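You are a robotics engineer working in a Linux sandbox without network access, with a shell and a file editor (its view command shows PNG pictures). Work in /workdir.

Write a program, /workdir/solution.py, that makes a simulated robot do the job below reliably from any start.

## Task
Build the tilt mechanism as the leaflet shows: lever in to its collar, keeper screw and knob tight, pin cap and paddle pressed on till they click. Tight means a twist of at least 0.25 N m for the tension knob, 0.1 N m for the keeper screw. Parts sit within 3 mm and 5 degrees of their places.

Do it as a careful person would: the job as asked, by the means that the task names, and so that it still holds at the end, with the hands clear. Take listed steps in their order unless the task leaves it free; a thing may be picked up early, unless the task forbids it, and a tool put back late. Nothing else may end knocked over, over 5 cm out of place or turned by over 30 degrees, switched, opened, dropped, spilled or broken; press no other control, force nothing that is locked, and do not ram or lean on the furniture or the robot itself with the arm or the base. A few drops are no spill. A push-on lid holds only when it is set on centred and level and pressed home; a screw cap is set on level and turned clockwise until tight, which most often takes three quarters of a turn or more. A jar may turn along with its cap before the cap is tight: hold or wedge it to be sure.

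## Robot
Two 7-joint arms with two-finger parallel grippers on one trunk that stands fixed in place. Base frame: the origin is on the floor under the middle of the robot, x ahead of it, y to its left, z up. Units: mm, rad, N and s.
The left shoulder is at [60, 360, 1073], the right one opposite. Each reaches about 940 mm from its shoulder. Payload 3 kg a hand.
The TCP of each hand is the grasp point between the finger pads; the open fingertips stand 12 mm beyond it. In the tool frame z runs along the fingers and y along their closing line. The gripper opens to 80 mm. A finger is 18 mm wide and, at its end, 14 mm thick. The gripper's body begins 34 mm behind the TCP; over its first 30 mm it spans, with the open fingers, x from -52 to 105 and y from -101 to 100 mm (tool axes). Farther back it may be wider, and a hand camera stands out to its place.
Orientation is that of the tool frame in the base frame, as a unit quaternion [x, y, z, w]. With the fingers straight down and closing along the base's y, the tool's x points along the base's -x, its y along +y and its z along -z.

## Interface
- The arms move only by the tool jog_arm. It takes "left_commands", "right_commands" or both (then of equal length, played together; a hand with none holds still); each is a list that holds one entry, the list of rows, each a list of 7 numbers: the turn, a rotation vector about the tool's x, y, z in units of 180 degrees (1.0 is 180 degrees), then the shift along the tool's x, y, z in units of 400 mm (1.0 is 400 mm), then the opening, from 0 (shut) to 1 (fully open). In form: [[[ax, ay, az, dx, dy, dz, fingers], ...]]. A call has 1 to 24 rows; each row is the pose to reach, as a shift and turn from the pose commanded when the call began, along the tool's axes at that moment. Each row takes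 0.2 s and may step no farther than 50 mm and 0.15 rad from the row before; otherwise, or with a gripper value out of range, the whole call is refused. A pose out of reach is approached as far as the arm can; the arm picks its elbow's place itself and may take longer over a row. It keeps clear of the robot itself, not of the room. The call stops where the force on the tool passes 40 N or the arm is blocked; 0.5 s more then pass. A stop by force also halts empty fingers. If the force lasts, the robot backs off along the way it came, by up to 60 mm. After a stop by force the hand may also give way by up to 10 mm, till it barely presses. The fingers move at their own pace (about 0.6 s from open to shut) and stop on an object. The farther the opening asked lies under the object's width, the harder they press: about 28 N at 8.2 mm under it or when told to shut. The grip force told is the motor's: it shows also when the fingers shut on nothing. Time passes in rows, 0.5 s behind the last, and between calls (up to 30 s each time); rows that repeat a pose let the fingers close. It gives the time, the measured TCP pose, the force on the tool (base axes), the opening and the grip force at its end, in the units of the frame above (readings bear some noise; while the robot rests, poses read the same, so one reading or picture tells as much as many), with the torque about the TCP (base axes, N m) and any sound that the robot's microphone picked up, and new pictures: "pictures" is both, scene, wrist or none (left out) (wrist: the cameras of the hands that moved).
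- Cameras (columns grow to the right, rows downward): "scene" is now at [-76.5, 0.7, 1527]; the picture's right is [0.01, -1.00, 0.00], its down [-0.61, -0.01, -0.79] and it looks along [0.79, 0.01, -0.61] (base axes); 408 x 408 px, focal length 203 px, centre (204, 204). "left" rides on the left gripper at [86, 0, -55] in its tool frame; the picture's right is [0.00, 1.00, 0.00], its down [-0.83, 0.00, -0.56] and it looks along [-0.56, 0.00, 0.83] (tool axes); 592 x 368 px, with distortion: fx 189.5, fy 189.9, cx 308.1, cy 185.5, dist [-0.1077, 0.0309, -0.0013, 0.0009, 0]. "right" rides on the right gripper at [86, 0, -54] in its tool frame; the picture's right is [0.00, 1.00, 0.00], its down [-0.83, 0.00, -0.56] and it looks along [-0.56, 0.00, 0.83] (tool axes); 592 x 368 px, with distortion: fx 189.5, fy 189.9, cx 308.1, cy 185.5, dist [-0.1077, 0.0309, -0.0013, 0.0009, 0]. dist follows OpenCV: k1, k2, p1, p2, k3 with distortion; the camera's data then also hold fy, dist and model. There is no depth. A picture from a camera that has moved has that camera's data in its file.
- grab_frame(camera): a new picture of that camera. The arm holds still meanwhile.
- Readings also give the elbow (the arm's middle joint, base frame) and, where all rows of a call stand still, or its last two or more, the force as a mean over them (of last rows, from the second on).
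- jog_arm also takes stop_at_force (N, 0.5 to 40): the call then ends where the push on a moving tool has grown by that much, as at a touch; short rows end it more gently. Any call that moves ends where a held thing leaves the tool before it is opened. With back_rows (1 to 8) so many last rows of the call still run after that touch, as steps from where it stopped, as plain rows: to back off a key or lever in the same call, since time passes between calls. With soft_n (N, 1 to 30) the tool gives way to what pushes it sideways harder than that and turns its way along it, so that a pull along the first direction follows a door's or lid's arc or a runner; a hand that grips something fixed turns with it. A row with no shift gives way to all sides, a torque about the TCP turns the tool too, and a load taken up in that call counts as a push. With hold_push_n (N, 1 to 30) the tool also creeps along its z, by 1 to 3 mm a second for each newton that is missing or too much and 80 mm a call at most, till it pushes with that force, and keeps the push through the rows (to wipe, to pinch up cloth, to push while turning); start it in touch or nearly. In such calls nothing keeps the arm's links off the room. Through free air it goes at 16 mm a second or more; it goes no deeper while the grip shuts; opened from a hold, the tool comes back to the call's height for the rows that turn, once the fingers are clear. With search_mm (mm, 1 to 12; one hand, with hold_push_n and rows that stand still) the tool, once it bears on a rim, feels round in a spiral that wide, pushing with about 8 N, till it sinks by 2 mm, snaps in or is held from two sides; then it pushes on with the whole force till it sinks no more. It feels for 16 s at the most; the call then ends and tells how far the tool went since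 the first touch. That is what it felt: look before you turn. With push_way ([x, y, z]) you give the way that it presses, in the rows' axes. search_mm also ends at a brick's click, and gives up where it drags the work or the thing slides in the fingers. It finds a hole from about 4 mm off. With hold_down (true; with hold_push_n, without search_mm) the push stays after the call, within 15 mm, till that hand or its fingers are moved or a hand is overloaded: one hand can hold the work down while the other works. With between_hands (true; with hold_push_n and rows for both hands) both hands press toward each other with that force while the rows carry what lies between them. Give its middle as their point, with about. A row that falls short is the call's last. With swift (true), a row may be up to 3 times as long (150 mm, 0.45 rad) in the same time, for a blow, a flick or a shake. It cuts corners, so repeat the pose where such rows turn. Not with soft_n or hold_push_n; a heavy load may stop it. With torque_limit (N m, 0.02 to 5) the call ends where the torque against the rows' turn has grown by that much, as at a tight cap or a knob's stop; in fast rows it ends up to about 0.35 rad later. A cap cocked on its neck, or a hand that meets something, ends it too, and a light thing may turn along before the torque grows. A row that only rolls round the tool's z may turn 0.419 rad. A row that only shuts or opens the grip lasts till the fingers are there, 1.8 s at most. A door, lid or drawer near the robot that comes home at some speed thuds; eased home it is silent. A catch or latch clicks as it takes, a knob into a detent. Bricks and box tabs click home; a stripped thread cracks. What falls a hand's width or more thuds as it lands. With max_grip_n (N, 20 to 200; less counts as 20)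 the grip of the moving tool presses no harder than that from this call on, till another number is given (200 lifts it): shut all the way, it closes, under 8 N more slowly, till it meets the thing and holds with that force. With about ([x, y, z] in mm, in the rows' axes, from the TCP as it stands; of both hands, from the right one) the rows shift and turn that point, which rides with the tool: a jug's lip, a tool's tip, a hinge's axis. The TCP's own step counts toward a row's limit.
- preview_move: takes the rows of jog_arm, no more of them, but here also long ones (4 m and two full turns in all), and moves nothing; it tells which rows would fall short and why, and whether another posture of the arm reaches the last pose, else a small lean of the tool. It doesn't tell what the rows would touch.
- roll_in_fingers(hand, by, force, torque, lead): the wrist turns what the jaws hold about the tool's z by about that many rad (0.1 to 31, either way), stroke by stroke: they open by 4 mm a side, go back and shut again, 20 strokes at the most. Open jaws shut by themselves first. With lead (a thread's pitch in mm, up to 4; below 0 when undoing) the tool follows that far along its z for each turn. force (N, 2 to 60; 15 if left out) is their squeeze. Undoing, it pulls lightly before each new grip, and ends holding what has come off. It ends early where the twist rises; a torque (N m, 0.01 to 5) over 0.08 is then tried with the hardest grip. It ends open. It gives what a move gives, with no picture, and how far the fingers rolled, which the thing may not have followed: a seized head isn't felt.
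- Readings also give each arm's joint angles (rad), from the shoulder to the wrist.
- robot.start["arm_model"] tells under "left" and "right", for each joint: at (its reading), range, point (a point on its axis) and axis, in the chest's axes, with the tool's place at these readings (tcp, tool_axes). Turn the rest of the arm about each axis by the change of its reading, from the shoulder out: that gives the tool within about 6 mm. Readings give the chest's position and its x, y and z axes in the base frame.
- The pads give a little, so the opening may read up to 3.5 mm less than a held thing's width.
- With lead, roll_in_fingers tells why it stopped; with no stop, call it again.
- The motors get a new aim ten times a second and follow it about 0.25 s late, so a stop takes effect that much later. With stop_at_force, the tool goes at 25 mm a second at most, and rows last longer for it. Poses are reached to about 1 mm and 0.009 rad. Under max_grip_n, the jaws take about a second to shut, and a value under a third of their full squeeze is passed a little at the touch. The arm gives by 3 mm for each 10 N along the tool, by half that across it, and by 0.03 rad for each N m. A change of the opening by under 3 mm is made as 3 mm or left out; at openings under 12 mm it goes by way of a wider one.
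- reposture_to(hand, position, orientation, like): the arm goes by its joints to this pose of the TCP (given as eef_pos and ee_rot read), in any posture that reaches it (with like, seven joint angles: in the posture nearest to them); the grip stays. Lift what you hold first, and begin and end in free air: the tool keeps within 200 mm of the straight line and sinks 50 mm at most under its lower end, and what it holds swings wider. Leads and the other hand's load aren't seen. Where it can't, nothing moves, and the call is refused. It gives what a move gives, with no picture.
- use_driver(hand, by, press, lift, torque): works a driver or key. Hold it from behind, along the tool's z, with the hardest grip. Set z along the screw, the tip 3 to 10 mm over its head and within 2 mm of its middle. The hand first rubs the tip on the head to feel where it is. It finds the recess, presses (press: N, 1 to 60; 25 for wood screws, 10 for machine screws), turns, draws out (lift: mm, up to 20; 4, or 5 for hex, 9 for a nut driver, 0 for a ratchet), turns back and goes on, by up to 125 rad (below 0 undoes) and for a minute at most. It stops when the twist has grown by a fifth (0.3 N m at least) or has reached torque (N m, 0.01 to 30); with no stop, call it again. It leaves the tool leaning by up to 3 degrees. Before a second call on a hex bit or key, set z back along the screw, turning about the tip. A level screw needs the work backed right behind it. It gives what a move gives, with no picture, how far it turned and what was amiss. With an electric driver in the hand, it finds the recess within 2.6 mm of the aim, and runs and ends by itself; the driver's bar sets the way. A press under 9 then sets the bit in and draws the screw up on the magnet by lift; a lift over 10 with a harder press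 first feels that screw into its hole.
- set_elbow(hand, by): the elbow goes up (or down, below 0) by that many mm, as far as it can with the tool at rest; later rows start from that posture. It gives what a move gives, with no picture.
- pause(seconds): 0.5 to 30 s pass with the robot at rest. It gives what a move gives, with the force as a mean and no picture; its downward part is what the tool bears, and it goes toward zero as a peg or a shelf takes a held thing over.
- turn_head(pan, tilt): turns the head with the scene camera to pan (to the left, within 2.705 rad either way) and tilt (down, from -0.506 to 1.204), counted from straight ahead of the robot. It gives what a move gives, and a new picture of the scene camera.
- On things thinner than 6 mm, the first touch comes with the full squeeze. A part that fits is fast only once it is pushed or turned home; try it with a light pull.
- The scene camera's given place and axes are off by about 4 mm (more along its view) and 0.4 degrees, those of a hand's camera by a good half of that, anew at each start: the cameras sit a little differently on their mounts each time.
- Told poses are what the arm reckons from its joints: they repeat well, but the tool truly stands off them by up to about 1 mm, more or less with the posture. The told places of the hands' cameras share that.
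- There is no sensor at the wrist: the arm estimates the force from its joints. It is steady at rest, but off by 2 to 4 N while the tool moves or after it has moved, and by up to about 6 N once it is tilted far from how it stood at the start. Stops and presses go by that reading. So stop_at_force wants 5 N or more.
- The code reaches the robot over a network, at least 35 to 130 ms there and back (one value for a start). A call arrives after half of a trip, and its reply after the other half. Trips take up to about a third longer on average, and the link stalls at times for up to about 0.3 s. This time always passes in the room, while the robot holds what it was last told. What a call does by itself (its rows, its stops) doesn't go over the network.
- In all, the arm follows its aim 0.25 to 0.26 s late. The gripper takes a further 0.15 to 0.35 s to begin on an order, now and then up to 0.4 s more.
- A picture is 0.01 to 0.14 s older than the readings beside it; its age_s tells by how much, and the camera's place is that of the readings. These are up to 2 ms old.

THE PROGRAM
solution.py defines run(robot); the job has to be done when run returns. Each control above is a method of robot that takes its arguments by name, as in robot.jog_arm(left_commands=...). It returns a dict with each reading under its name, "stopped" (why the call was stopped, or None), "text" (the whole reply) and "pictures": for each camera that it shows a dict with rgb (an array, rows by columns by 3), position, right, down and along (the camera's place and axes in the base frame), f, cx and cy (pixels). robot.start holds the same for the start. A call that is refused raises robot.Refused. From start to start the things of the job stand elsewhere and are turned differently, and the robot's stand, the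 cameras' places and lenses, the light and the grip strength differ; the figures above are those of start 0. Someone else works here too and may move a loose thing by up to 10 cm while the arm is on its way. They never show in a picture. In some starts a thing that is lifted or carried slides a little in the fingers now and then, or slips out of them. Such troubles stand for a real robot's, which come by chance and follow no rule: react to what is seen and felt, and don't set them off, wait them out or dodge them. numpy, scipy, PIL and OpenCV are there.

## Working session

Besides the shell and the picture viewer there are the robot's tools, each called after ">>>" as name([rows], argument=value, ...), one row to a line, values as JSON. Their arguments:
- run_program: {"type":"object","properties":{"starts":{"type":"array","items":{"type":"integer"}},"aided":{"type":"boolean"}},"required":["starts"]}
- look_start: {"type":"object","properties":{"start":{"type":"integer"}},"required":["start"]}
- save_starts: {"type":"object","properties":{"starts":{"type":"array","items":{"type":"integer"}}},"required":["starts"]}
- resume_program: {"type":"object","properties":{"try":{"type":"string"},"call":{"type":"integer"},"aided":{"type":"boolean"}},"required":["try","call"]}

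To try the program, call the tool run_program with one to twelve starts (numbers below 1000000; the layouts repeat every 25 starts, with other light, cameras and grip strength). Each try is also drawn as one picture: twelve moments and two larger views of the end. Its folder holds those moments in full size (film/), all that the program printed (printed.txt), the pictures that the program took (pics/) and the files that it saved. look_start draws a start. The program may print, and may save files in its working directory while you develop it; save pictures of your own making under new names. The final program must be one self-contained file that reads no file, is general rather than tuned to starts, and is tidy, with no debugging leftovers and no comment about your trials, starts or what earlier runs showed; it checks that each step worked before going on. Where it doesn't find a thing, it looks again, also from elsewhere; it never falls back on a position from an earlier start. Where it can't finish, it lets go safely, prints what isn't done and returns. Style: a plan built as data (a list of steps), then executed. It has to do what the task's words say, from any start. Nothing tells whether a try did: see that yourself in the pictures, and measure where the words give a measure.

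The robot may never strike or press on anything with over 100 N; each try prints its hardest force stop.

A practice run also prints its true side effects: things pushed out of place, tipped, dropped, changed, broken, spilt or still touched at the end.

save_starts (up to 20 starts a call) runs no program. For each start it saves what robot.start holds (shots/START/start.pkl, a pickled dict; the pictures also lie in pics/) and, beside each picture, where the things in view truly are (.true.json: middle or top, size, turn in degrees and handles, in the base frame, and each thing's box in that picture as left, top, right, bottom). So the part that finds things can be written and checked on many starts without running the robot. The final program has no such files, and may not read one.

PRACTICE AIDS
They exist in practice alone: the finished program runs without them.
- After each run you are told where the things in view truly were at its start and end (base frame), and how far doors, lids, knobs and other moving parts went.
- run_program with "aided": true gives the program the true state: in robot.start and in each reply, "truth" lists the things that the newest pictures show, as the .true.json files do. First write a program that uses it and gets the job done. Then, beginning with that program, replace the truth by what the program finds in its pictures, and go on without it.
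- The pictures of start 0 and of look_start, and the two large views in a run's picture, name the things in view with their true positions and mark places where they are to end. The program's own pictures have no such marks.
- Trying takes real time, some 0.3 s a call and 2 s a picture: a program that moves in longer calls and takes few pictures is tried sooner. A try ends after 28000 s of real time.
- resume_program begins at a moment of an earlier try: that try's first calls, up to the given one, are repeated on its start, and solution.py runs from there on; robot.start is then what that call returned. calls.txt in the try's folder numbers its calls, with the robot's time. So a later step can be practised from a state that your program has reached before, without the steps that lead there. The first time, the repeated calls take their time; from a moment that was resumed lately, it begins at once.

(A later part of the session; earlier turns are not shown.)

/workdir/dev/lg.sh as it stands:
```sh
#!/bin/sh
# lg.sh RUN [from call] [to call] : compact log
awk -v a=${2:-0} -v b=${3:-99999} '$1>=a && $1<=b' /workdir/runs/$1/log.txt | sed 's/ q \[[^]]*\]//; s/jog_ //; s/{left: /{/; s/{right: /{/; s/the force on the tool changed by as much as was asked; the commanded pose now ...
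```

```bash
cd /workdir && a=$(grep 'STEP 11' runs/028_start1/log.txt | awk '{print $1}'); sh dev/lg.sh 028_start1 $a | grep -v 'travel>fingers\|LOOK\|view>travel\|park>travel' | cut -c1-260 | head -150
```

```text
 330 762.9 FIT fit_plate plate shots [330] sup 0.55 n 428 moved [0.3,0.1,-1.4] turned [0,0,0.2] err[-1.0,0.6,-1.3] dyaw 0.1 tilt 0
 330 762.9 FIT check_seat knob shots [330] sup 0.27 n 61 moved [0.7,0.4,-0.0] turned [-0.2,-0.7,-0.2] err[0.7,1.4,-0.0] tilt 0
 330 762.9 SEAT knob True true-in-plate [65.3,-0.5,91.0] want [66.3,0,91.0]
 330 762.9 PRINT push the lever in to its collar
 330 762.9 ==== STEP 11 mount lever cpu 33
 333 771.6 FIT fit_plate plate shots [333] sup 0.69 n 670 moved [1.3,-0.9,-0.4] turned [0,0,-0.0] err[0.3,-0.3,-0.3] dyaw 0.0 tilt 0
 337 777.2 EXAM lever sup 0.87 n 334 err[-0.5,-0.3,0.6] tilt 90
 337 777.2 CONFIRM lever True err[-0.5,-0.3,0.6] tilt 90 z [-0.02,-1.0,-0.0]
 337 777.2 PICK lever right grip 0 cost 0.7 to [650.7,221.8,801.1]
339 781.2 r {6} p [594.7,-81.7,854.4] z [0.14,0,-0.99] F [-0.8,2.3,-0.9] op 20.1 pick>travel>follow
340 783.4 r {5,saf: 12} p [611.0,-78.3,819.7] z [0.25,0,-0.97] F [-1.3,0.8,1.4] op 20.1 pick>travel>follow
 341 783.4 FIT pick lever shots [341] sup 0.76 n 123 moved [-0.1,0.1,0.0] turned [0,0,-0.1] err[-0.6,-0.2,0.6] tilt 90
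342 785.9 r {9,saf: 6} p [611.6,-79.2,777.7] z [0.25,0,-0.97] F [0.6,-0.3,0.1] op 20.1 pick>pick>feel
343 787.2 r {4,saf: 6} p [611.7,-78.8,770.1] z [0.25,0,-0.97] F [-0.5,2.0,1.7] op 20.1 pick>pick>feel
344 788.9 r {3} p [611.6,-78.9,770.1] z [0.25,0,-0.97] F [-0.4,1.8,1.8] op 7.1 pick>pick>fingers
345 790.5 r {5} p [611.5,-79.0,795.4] z [0.25,0,-0.97] F [1.1,0.8,-1.7] op 7.1 fetch>pick>pick
346 795.5 r {5,saf: 12} p [608.9,21.9,807.5] z [0.38,-0.07,-0.92] F [1.0,3.6,-0.1] op 7.1 approach>travel>follow
 347 795.5 FIT check_load lever shots [347] sup 0.57 n 88 moved [-0.1,0.4,0.4] turned [0,0,0.1] err[-0.2,0.5,0.7] tilt 90
 347 795.5 FIT fit_plate plate shots [347] sup 0.56 n 155 moved [-0.7,0.1,-0.0] turned [0,0,-0.4] err[-0.4,-0.2,0.0] dyaw -0.4 tilt 0
348 796.4 r {1,saf: 6} p [607.8,22.5,807.1] z [0.37,-0.08,-0.92] F [0.1,3.0,-0.4] op 7.1 insert>insert>feel
349 801.8 r {24,saf: 6} p [616.9,68.4,806.5] z [0.37,-0.08,-0.92] F [1.0,0.8,-1.2] op 7.1 insert>insert>feel
350 806.9 r {22,saf: 6} p [625.5,107.3,806.5] z [0.37,-0.08,-0.92] F [1.4,1.9,-0.3] op 7.1 STOP:row 22: TOUCH insert>insert>feel
 350 806.9 INSERTED lever True in seat frame [0.5,0.6,-0.7]
 351 808.5 r {3} p [625.4,107.1,806.8] z [0.37,-0.08,-0.92] F [0.6,1.6,-0.5] op 16.2 mount>let_go>fingers
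 352 811.1 r {10,saf: 12} p [608.6,110.4,848.7] z [0.37,-0.08,-0.92] F [0.7,2.1,-2.3] op 16.2 mount>let_go>feel
 355 817.3 FIT fit_plate plate shots [355] sup 0.68 n 606 moved [0.6,0.3,-0.1] turned [0,0,0.3] err[0.2,0,-0.0] dyaw -0.0 tilt 0
 355 817.3 FIT check_seat lever shots [355] sup 0.81 n 123 moved [1.1,-0.6,-2.0] turned [1.4,-0.3,0.8] err[0.7,-0.5,0.1] tilt 91
 355 817.3 SEAT lever True true-in-plate [-45.7,-69.0,50.0] want [-46.2,-69.0,52.0]
 355 817.3 PRINT set the keeper over the lever
 355 817.3 ==== STEP 12 mount keeper cpu 35
 360 825.4 EXAM keeper sup 0.52 n 458 err[-0.2,-0.1,0.8] dyaw -0.4 tilt 0
 360 825.4 CONFIRM keeper True err[-0.2,-0.1,0.1] dyaw -0.4 tilt 0 z [0,0,1.0]
 360 825.4 PICK keeper right grip 0 cost 1.7 to [621.2,139.7,786.8]
362 830.0 r {10} p [734.8,-251.0,837.0] z [0.18,0,-0.98] F [0.5,1.5,-0.6] op 37.2 pick>travel>follow
 363 830.0 FIT pick keeper shots [363] sup 0.46 n 215 moved [0.2,0,0.0] turned [0,0,0.4] err[0,-0.1,0.2] dyaw -0.0 tilt 0
364 832.5 r {9,saf: 6} p [735.4,-250.6,795.0] z [0.18,0,-0.98] F [0.5,2.5,0.1] op 37.2 pick>pick>feel
365 833.9 r {4,saf: 6} p [735.5,-250.9,786.7] z [0.17,0,-0.98] F [-0.2,1.1,-0.6] op 37.2 pick>pick>feel
366 835.5 r {3} p [735.5,-250.9,786.7] z [0.17,0,-0.98] F [-0.4,1.0,-0.5] op 25.2 pick>pick>fingers
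367 837.0 r {5} p [735.4,-250.7,811.4] z [0.17,0,-0.98] F [0.1,0.5,-0.1] op 25.2 fetch>pick>pick
368 841.5 r {18} p [634.9,136.1,877.8] z [0.04,0.17,-0.98] F [1.2,-1.5,1.3] op 25.2 approach>travel>follow
369 843.1 r {2,saf: 12} p [633.6,135.8,850.1] z [0.03,0.17,-0.98] F [0.8,0.8,-0.7] op 25.2 approach>travel>follow
 370 843.1 FIT check_load keeper shots [370] sup 0.45 n 167 moved [0.1,0.4,0.4] turned [-0.1,0,-0.0] err[-0.5,0.6,1.0] dyaw -0.2 tilt 0
 370 843.1 FIT fit_plate plate shots [370] sup 0.45 n 463 moved [0.1,-0.9,0.5] turned [0,0,-0.2] err[0.3,-0.9,0.6] dyaw -0.2 tilt 0
371 844.0 r {1,saf: 6} p [634.3,134.7,850.1] z [0.03,0.17,-0.98] F [-0.7,1.1,-0.9] op 25.2 insert>insert>feel
372 848.2 r {17,saf: 6} p [634.2,136.2,824.9] z [0.03,0.17,-0.98] F [1.9,2.9,2.9] op 25.2 STOP:row 17: TOUCH insert>insert>feel
 372 848.2 INSERTED keeper True in seat frame [0.2,-0.1,0.8]
 373 849.8 r {3} p [634.1,136.2,824.1] z [0.03,0.17,-0.98] F [1.0,1.6,-1.1] op 33.2 mount>let_go>fingers
 374 852.4 r {10,saf: 12} p [632.8,128.2,868.3] z [0.03,0.17,-0.98] F [0.6,2.5,-0.6] op 33.2 mount>let_go>feel
 377 856.0 FIT fit_plate plate shots [377] sup 0.61 n 522 moved [0.1,0.8,0.2] turned [0,0,0.2] err[0.4,-0.1,0.3] dyaw 0.1 tilt 0
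 377 856.0 FIT check_seat keeper shots [377] sup 0.72 n 191 moved [0.9,-0.6,1.8] turned [3.1,2.2,-1.7] err[0.2,-0.3,1.0] dyaw -0.6 tilt 4
 377 856.0 SEAT keeper True true-in-plate [-58.3,-46.0,59.0] want [-59.2,-45.5,57.8]
 377 856.0 PRINT set the keeper screw in its hole
 377 856.0 ==== STEP 13 mount screw cpu 36
 382 865.8 EXAM screw sup 0.40 n 149 err[-0.3,-0.5,0.5] tilt 76
 382 865.8 SEARCH screw 0.29 err[-2.7,-5.4,3.9] tilt 76 | 0.00 err[19.6,27.9,3.8] tilt 76 | 0.00 err[-29.8,12.8,3.8] tilt 76 cpu 0.6
 382 865.8 CONFIRM screw True err[-0.3,-0.5,0.2] tilt 76 z [-0.51,-0.82,0.24]
 382 865.8 PICK screw right grip 0 cost 1.1 to [605.6,142.5,795.7]
384 872.6 r {19} p [657.5,-321.7,812.7] z [0,-0.01,-1.0] F [0.1,4.5,1.1] op 21.2 pick>travel>follow
 385 872.6 FIT pick screw shots [385] sup 0.55 n 65 moved [0.7,0,0.0] turned [0,0,-0.2] err[0.4,-0.5,0.2] tilt 76
386 875.3 r {10,saf: 6} p [658.4,-321.5,770.1] z [0,-0.01,-1.0] F [-0.1,2.0,0.3] op 21.2 pick>pick>feel
387 876.7 r {4,saf: 6} p [658.9,-321.6,763.5] z [0,-0.01,-1.0] F [-0.6,1.3,1.4] op 21.2 pick>pick>feel
388 878.3 r {3} p [659.0,-322.3,763.5] z [0,0,-1.0] F [-0.1,0.2,0.2] op 9.5 pick>pick>fingers
389 879.9 r {5} p [659.0,-322.4,788.4] z [0,0,-1.0] F [-0.5,2.4,-0.2] op 9.5 fetch>pick>pick
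390 885.7 r {24} p [611.9,34.9,853.5] z [0.85,0.06,-0.52] F [0.9,3.1,0.8] op 9.5 approach>travel>follow
391 887.0 r {3} p [605.6,88.4,854.4] z [0.92,0.06,-0.39] F [0,0.9,-0.8] op 9.5 approach>travel>follow
392 890.5 r {5,saf: 12} p [598.6,141.1,833.2] z [0.97,0.07,-0.25] F [2.2,1.4,0.6] op 9.5 approach>travel>follow
 393 890.5 FIT check_load screw shots [393] sup 0.52 n 38 moved [-0.1,0,-0.1] turned [0,0.3,0.0] err[0.7,-0.3,-0.3] tilt 3
 393 890.5 FIT fit_plate plate shots [393] sup 0.57 n 345 moved [-0.1,-0.3,-1.9] turned [0,0,-0.0] err[0.3,-0.4,-1.7] dyaw 0.0 tilt 0
394 891.4 r {1,saf: 6} p [598.5,141.3,834.5] z [0.97,0.07,-0.24] F [2.6,2.3,2.5] op 9.5 insert>insert>feel
395 893.6 r {7,saf: 6} p [598.2,141.5,823.7] z [0.97,0.07,-0.24] F [2.6,3.0,2.8] op 9.5 STOP:row 7: TOUCH insert>insert>feel
 395 893.6 INSERTED screw True in seat frame [0.3,0.2,6.5]
 396 895.0 r {3} p [598.2,141.6,823.7] z [0.97,0.06,-0.24] F [1.6,3.2,1.4] op 17.5 mount>let_go>fingers
 397 897.6 r {10,saf: 12} p [553.8,138.4,833.9] z [0.97,0.06,-0.24] F [1.2,1.8,0.3] op 17.5 mount>let_go>feel
 401 906.4 FIT fit_plate plate shots [401] sup 0.50 n 547 moved [2.7,2.1,-2.3] turned [0,0,-0.0] err[3.0,1.7,-1.9] dyaw -0.0 tilt 0
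 401 906.4 FIT check_seat screw shots [401] sup 0.46 n 47 moved [-0.4,0.1,-0.3] turned [0,0.1,0.0] err[-0.2,-0.2,3.3] tilt 0
 401 906.4 SEAT screw True true-in-plate [-75.8,-45.3,61.0] want [-75.3,-45.5,54.3]
 401 906.4 PRINT tighten the keeper screw
 401 906.4 ==== STEP 14 drive_screw cpu 38
 405 913.2 EXAM screwdriver sup 0.51 n 340 err[-1.1,1.7,-1.1] tilt 0
 405 913.2 CONFIRM screwdriver True err[-1.1,1.7,-1.0] tilt 0 z [0.03,1.0,0.04]
 405 913.2 PICK screwdriver right grip 0 cost 1.1 to [822.6,-234.7,759.0]
407 916.2 r {3} p [826.6,-109.5,860.6] z [0.1,0.03,-0.99] F [0.1,1.8,-0.9] op 44.0 pick>travel>follow
408 918.9 r {3,saf: 12} p [827.4,-88.8,820.2] z [0.13,0.04,-0.99] F [-1.5,2.6,1.0] op 44.0 pick>travel>follow
 409 918.9 FIT pick screwdriver shots [409] sup 0.45 n 97 moved [0.8,-0.3,0.0] turned [0,0,0.1] err[-0.3,1.4,-1.0] tilt 0
410 921.6 r {9,saf: 6} p [828.0,-88.3,778.0] z [0.13,0.04,-0.99] F [0.6,1.0,-0.1] op 44.0 pick>pick>feel
411 923.0 r {4,saf: 6} p [827.4,-88.1,770.4] z [0.13,0.04,-0.99] F [0.5,1.7,-0.1] op 44.0 pick>pick>feel
412 925.0 r {3} p [827.3,-88.4,770.0] z [0.13,0.04,-0.99] F [0.1,1.3,-0.4] op 33.2 pick>pick>fingers
413 926.6 r {5} p [827.9,-88.4,794.9] z [0.13,0.04,-0.99] F [0.3,1.7,-1.9] op 33.2 pick_driver>pick>pick
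414 929.6 r {11} p [620.1,-20,1007.4] z [0,0.7,-0.71] F [1.5,0.1,-0.3] op 33.2 hand_over>travel>follow
 415 929.6 FIT check_load screwdriver shots [415] sup 0.40 n 107 moved [0.3,-1.3,1.2] turned [-1.4,-0.2,-0.2] err[-0.7,1.1,0.9] tilt 43
417 935.4 l {17} p [610.9,65.6,1062.5] z [0,-0.7,-0.71] F [0,-0.3,-1.5] op 50.0 hand_over>travel>follow
418 936.9 l {1,saf: 12} p [620.8,45.1,1062.9] z [-0.01,-0.73,-0.69] F [-0.3,-0.9,-1.7] op 50.0 hand_over>travel>follow
 419 936.9 FIT hand_over screwdriver shots [415,419] sup 0.35 n 138 moved [-0.1,-0.7,0.6] turned [0.1,0.1,-0.1] err[-0.6,-0.2,2.2] tilt 43
420 940.0 l {12,saf: 8} p [621.4,4.3,1024.8] z [-0.01,-0.73,-0.69] F [0.1,1.1,-0.4] op 50.0 take_driver>hand_over>feel
421 941.6 l {3} p [620.7,4.6,1024.7] z [0,-0.73,-0.69] F [-0.4,0.6,-0.9] op 33.3 take_driver>hand_over>fingers
422 943.2 r {3} p [620.4,-19.6,1006.7] z [0,0.71,-0.71] F [0.5,-1.0,-3.3] op 50.2 hand_over>let_go>fingers
423 945.5 r {9,saf: 12} p [620.4,-51.2,1038.9] z [0,0.71,-0.71] F [1.8,0,-0.9] op 50.2 hand_over>let_go>feel
 424 947.0 r {4} p [620.3,-86.3,1074.0] z [0,0.71,-0.71] F [0.4,0.5,-0.6] op 50.2 drive_screw>take_driver>hand_over
 426 951.0 FIT check_load screwdriver shots [426] sup 0.31 n 84 moved [-0.8,-1.5,0.2] turned [-0.5,0.4,-0.4] err[-0.8,-1.0,1.2] tilt 43
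427 956.1 l {21} p [605.6,142.9,1037.4] z [0.01,-0.02,-1.0] F [-0.4,-1.6,-1.1] op 33.3 approach>travel>follow
 428 956.1 FIT check_load screwdriver shots [428] sup 0.28 n 86 moved [-3.9,1.1,-0.9] turned [0.7,2.5,-0.0] err[-6.4,3.9,-0.9] tilt 90
 428 956.1 FIT fit_plate plate shots [428] sup 0.17 n 602 moved [0.7,-2.7,2.2] turned [0,0,-0.3] err[3.7,-1.0,3.3] dyaw -0.4 tilt 0
 429 957.2 l {2,saf: 6} p [606.6,142.1,1033.1] z [0.05,-0.02,-1.0] F [0.8,-1.2,-0.8] op 33.3 drive_screw>feel
 430 957.2 FIT check_load screwdriver shots [430] sup 0.22 n 87 moved [-0.5,0.4,-0.3] turned [0.2,0.2,0.0] err[-6.7,4.0,-1.6] tilt 92
 430 957.2 FIT fit_plate plate shots [430] sup 0.16 n 581 moved [-0.4,-2.7,2.1] turned [0,0,0.0] err[2.6,-1.0,3.2] dyaw -0.0 tilt 0
 431 958.1 l {1,saf: 6} p [606.5,141.8,1029.7] z [0.05,-0.03,-1.0] F [0,-0.2,-0.9] op 33.3 drive_screw>feel
 432 1020.9 l use_ {hand: left,by: 60,press: 10,lift: 4,torque: 0.3} p [618.0,137.5,1005.2] z [0.05,0.02,-1.0] F [0,-0.2,-0.1] op 33.3 STOP:the bit has found no recess ['turned: 0.0','stopped: the bit has found no recess'] drive_s
 433 1023.1 l {8,saf: 15} p [618.9,138.3,1034.8] z [0.05,0.02,-1.0] F [0.3,-0.9,-2.0] op 33.3 drive_screw>feel
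 433 1023.1 TROUBLE the keeper screw is not down and tight (the bit has found no recess) drive_screw
 433 1023.1 PRINT trouble: the keeper screw is not down and tight (the bit has found no recess)
434 1026.0 l {11} p [606.7,141.9,1037.9] z [0.05,-0.03,-1.0] F [-1.2,0.1,-1.4] op 33.3 approach>travel>follow
 435 1026.0 FIT check_load screwdriver shots [435] sup 0.27 n 85 moved [-0.4,0.1,0.1] turned [0.1,0.5,-0.0] err[-7.9,4.6,-1.7] tilt 93
 435 1026.0 FIT fit_plate plate shots [435] sup 0.19 n 606 moved [0.5,-2.9,2.1] turned [0,0,-0.5] err[3.5,-1.1,3.2] dyaw -0.6 tilt 0
 436 1027.1 l {2,saf: 6} p [606.7,143.0,1032.9] z [0.06,-0.03,-1.0] F [-1.2,-0.8,-0.8] op 33.3 drive_screw>feel
 437 1027.1 FIT check_load screwdriver shots [437] sup 0.29 n 89 moved [-0.4,-0.1,-0.4] turned [0,0.3,-0.0] err[-7.5,4.0,-1.1] tilt 93
 437 1027.1 FIT fit_plate plate shots [437] sup 0.20 n 616 moved [0.5,-2.5,1.9] turned [0,0,-0.5] err[3.5,-0.8,3.0] dyaw -0.6 tilt 0
 438 1028.0 l {1,saf: 6} p [607.5,142.2,1030.9] z [0.06,-0.03,-1.0] F [-0.6,-1.0,-1.6] op 33.3 drive_screw>feel
 439 1073.7 l use_ {hand: left,by: 60,press: 10,lift: 4,torque: 0.3} p [620.3,136.1,999.3] z [0.1,-0.01,-0.99] F [-1.6,-0.6,-1.6] op 33.3 STOP:the bit has slid off the head ['turned: 0.0','stopped: the bit has slid off the head'] 
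 440 1075.9 l {8,saf: 15} p [620.2,136.3,1029.2] z [0.1,-0.01,-0.99] F [-0.9,-0.6,-3.4] op 33.3 drive_screw>feel
 440 1075.9 TROUBLE the keeper screw is not down and tight (the bit has slid off the head) drive_screw
 440 1075.9 PRINT trouble: the keeper screw is not down and tight (the bit has slid off the head)
441 1080.7 l {20} p [607.0,143.1,1038.5] z [0.06,-0.03,-1.0] F [-0.5,-0.5,-1.1] op 33.3 approach>travel>follow
 442 1080.7 FIT check_load screwdriver shots [442] sup 0.23 n 91 moved [-0.7,0.5,-0.3] turned [0.3,0.4,0.0] err[-9.0,4.8,-2.8] tilt 93
 442 1080.7 FIT fit_plate plate shots [442] sup 0.20 n 623 moved [0.6,-2.5,1.9] turned [0,0,-0.4] err[3.6,-0.7,3.0] dyaw -0.4 tilt 0
 443 1081.8 l {2,saf: 6} p [605.8,142.6,1033.9] z [0.07,-0.04,-1.0] F [0.4,-0.3,-0.8] op 33.3 drive_screw>feel
 444 1081.8 FIT check_load screwdriver shots [444] sup 0.34 n 87 moved [1.8,0,0.4] turned [0,-1.1,0.0] err[-7.4,4.8,-2.1] tilt 94
 444 1081.8 FIT fit_plate plate shots [444] sup 0.17 n 615 moved [0.3,-2.7,1.9] turned [0,0,-0.3] err[3.3,-1.0,3.0] dyaw -0.4 tilt 0
 445 1082.9 l {2,saf: 6} p [606.6,142.3,1030.9] z [0.05,-0.04,-1.0] F [-0.3,0,-1.5] op 33.3 drive_screw>feel
 446 1121.1 l use_ {hand: left,by: 60,press: 10,lift: 4,torque: 0.3} p [617.4,135.2,1000.5] z [0.01,-0.01,-1.0] F [-0.6,-0.3,-1.6] op 33.3 STOP:the bit has slid off the head ['turned: 0.0','stopped: the bit has slid off the head']
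 447 1123.2 l {8,saf: 15} p [617.7,135.8,1030.9] z [0.01,-0.01,-1.0] F [-0.6,-0.5,-1.3] op 33.3 drive_screw>feel
 447 1123.2 TROUBLE the keeper screw is not down and tight (the bit has slid off the head) drive_screw
 447 1123.2 PRINT trouble: the keeper screw is not down and tight (the bit has slid off the head)
448 1124.7 l {4} p [606.3,142.5,1038.9] z [0.06,-0.04,-1.0] F [-0.4,-0.9,-1.3] op 33.3 approach>travel>follow
 449 1124.7 FIT check_load screwdriver shots [449] sup 0.29 n 91 moved [-0.2,0.7,-0.3] turned [0.5,0.1,0.0] err[-7.5,5.6,-2.3] tilt 93
 449 1124.7 FIT fit_plate plate shots [449] sup 0.19 n 623 moved [0.5,-2.2,1.9] turned [0,0,-0.4] err[3.5,-0.4,3.0] dyaw -0.5 tilt 0
 450 1125.8 l {2,saf: 6} p [606.5,142.8,1033.1] z [0.06,-0.05,-1.0] F [-0.9,0,-0.6] op 33.3 drive_screw>feel
 451 1125.8 FIT check_load screwdriver shots [451] sup 0.30 n 88 moved [-0.3,-0.4,0.1] turned [-0.3,0.2,-0.0] err[-7.5,4.6,-2.1] tilt 93
 451 1125.8 FIT fit_plate plate shots [451] sup 0.20 n 618 moved [0.5,-2.4,1.9] turned [0,0,-0.4] err[3.5,-0.7,3.0] dyaw -0.5 tilt 0
 452 1126.7 l {1,saf: 6} p [606.4,141.5,1031.2] z [0.06,-0.04,-1.0] F [-0.9,-0.6,-1.1] op 33.3 drive_screw>feel
 453 1155.5 l use_ {hand: left,by: 60,press: 10,lift: 4,torque: 0.3} p [615.3,136.7,1001.6] z [0.11,-0.02,-0.99] F [-1.3,-0.6,-2.3] op 33.3 STOP:the bit has slid off the head ['turned: 0.0','stopped: the bit has slid off the head'
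 454 1157.7 l {8,saf: 15} p [615.2,136.7,1031.9] z [0.11,-0.02,-0.99] F [-0.1,-0.3,-2.0] op 33.3 drive_screw>feel
 454 1157.7 TROUBLE the keeper screw is not down and tight (the bit has slid off the head) drive_screw
 454 1157.7 PRINT trouble: the keeper screw is not down and tight (the bit has slid off the head)
455 1162.4 l {20} p [605.3,142.1,1039.3] z [0.06,-0.03,-1.0] F [-0.6,-1.5,-1.6] op 33.3 approach>travel>follow
 456 1162.4 FIT check_load screwdriver shots [456] sup 0.27 n 96 moved [0.7,0.3,0.3] turned [0.3,-0.5,0.0] err[-6.8,5.2,-2.6] tilt 93
 456 1162.4 FIT fit_plate plate shots [456] sup 0.19 n 625 moved [-0.2,-1.8,1.5] turned [0,0,-0.1] err[2.8,-0.1,2.6] dyaw -0.2 tilt 0
 457 1163.5 l {2,saf: 6} p [607.1,143.2,1033.5] z [0.05,-0.05,-1.0] F [-0.3,-0.9,-0.8] op 33.3 drive_screw>feel
 458 1163.5 FIT check_load screwdriver shots [458] sup 0.30 n 88 moved [-0.3,-0.3,-0.3] turned [-0.3,0.1,-0.0] err[-7.3,5.0,-2.7] tilt 93
 458 1163.5 FIT fit_plate plate shots [458] sup 0.20 n 625 moved [-0.3,-2.0,1.9] turned [0,0,-0.2] err[2.7,-0.2,3.0] dyaw -0.2 tilt 0
 459 1164.5 l {1,saf: 6} p [606.6,141.6,1030.7] z [0.06,-0.04,-1.0] F [-0.1,-1.1,-0.9] op 33.3 drive_screw>feel
```

```bash
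cd /workdir && ls -la . src dev && wc -l src/*.py
```

```text
.:
total 152
drwxr-xr-x 10 agent agent   4096 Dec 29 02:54 .
drwxr-xr-x 22 root  root    4096 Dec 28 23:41 ..
drwxr-xr-x  2 agent agent   4096 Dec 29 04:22 __pycache__
drwxr-xr-x  2 agent agent   4096 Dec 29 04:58 dev
drwxr-xr-x  2 agent agent   4096 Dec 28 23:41 pics
drwxr-xr-x 47 agent agent   4096 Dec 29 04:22 runs
drwxr-xr-x 22 agent agent   4096 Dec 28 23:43 shots
-rw-r--r--  1 agent agent 100325 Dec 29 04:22 solution.py
drwxr-xr-x  2 agent agent   4096 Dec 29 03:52 src
drwxr-xr-x  3 agent agent   4096 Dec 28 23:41 start0
drwxr-xr-x  3 agent agent   4096 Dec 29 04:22 tmp

dev:
total 208
drwxr-xr-x  2 agent agent 4096 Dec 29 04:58 .
drwxr-xr-x 10 agent agent 4096 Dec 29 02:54 ..
-rw-r--r--  1 agent agent 2852 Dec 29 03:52 base.py
-rwxr-xr-x  1 agent agent  170 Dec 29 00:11 build.sh
-rw-r--r--  1 agent agent 1652 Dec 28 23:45 camlib.py
-rw-r--r--  1 agent agent 4648 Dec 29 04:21 dry.py
-rw-r--r--  1 agent agent  243 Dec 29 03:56 dryall.sh
-rw-r--r--  1 agent agent 1623 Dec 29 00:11 exp1.py
-rw-r--r--  1 agent agent 1286 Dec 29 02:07 exp10.py
-rw-r--r--  1 agent agent 5153 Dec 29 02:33 exp11.py
-rw-r--r--  1 agent agent  621 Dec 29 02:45 exp12.py
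-rw-r--r--  1 agent agent 1740 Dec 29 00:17 exp2.py
-rw-r--r--  1 agent agent 1929 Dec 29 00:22 exp3.py
-rw-r--r--  1 agent agent  750 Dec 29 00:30 exp4.py
-rw-r--r--  1 agent agent 1365 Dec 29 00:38 exp5.py
-rw-r--r--  1 agent agent 1694 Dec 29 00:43 exp6.py
-rw-r--r--  1 agent agent  754 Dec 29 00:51 exp7.py
-rw-r--r--  1 agent agent 1129 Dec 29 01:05 exp8.py
-rw-r--r--  1 agent agent 2269 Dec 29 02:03 exp9.py
-rw-r--r--  1 agent agent 2012 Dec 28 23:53 explib.py
-rw-r--r--  1 agent agent 6809 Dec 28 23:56 fitlib.py
-rw-r--r--  1 agent agent 2233 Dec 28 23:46 kin.py
-rw-r--r--  1 agent agent 8037 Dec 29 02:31 lab.py
-rw-r--r--  1 agent agent  542 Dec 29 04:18 lg.sh
-rw-r--r--  1 agent agent 8053 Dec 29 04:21 logx.py
-rw-r--r--  1 agent agent 1372 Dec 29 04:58 ls.py
-rw-r--r--  1 agent agent 2421 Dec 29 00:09 m_fing.py
-rw-r--r--  1 agent agent 4255 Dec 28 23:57 m_parts.py
-rw-r--r--  1 agent agent 2273 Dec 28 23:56 m_plate.py
-rw-r--r--  1 agent agent  743 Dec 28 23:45 mont.py
-rw-r--r--  1 agent agent 4062 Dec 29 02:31 off.py
-rw-r--r--  1 agent agent 1687 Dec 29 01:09 offshot.py
-rw-r--r--  1 agent agent 2904 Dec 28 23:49 sr.py
-rw-r--r--  1 agent agent  509 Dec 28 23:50 sr2.py
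-rw-r--r--  1 agent agent  592 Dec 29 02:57 surv.py
-rw-r--r--  1 agent agent  617 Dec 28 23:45 t1.py
-rw-r--r--  1 agent agent 1025 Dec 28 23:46 t2.py
-rw-r--r--  1 agent agent  493 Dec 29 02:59 t3.py
-rw-r--r--  1 agent agent 1517 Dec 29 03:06 t4.py
-rw-r--r--  1 agent agent 1168 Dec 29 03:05 t5.py
-rw-r--r--  1 agent agent  607 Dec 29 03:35 t6.py
-rw-r--r--  1 agent agent  938 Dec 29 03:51 t7.py
-rw-r--r--  1 agent agent 1032 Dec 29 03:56 t8.py
-rw-r--r--  1 agent agent  350 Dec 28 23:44 table.py
-rw-r--r--  1 agent agent  618 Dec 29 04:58 tr.py
-rw-r--r--  1 agent agent 1894 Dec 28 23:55 view.py

src:
total 120
drwxr-xr-x  2 agent agent  4096 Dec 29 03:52 .
drwxr-xr-x 10 agent agent  4096 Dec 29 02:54 ..
-rw-r--r--  1 agent agent  8927 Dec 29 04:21 a_geometry.py
-rw-r--r--  1 agent agent  6197 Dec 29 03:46 b_models.py
-rw-r--r--  1 agent agent  6168 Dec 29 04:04 b_parts.py
-rw-r--r--  1 agent agent  9098 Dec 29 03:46 c_camera.py
-rw-r--r--  1 agent agent  8551 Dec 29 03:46 c_camera2.py
-rw-r--r--  1 agent agent 11274 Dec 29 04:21 d_hand.py
-rw-r--r--  1 agent agent  8093 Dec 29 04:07 e_bench.py
-rw-r--r--  1 agent agent  8771 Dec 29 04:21 f_sight.py
-rw-r--r--  1 agent agent  9331 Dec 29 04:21 g_moves.py
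-rw-r--r--  1 agent agent 15862 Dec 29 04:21 h_steps.py
  236 src/a_geometry.py
  121 src/b_models.py
  105 src/b_parts.py
  170 src/c_camera.py
  142 src/c_camera2.py
  205 src/d_hand.py
  165 src/e_bench.py
  172 src/f_sight.py
  194 src/g_moves.py
  356 src/h_steps.py
 1866 total
```

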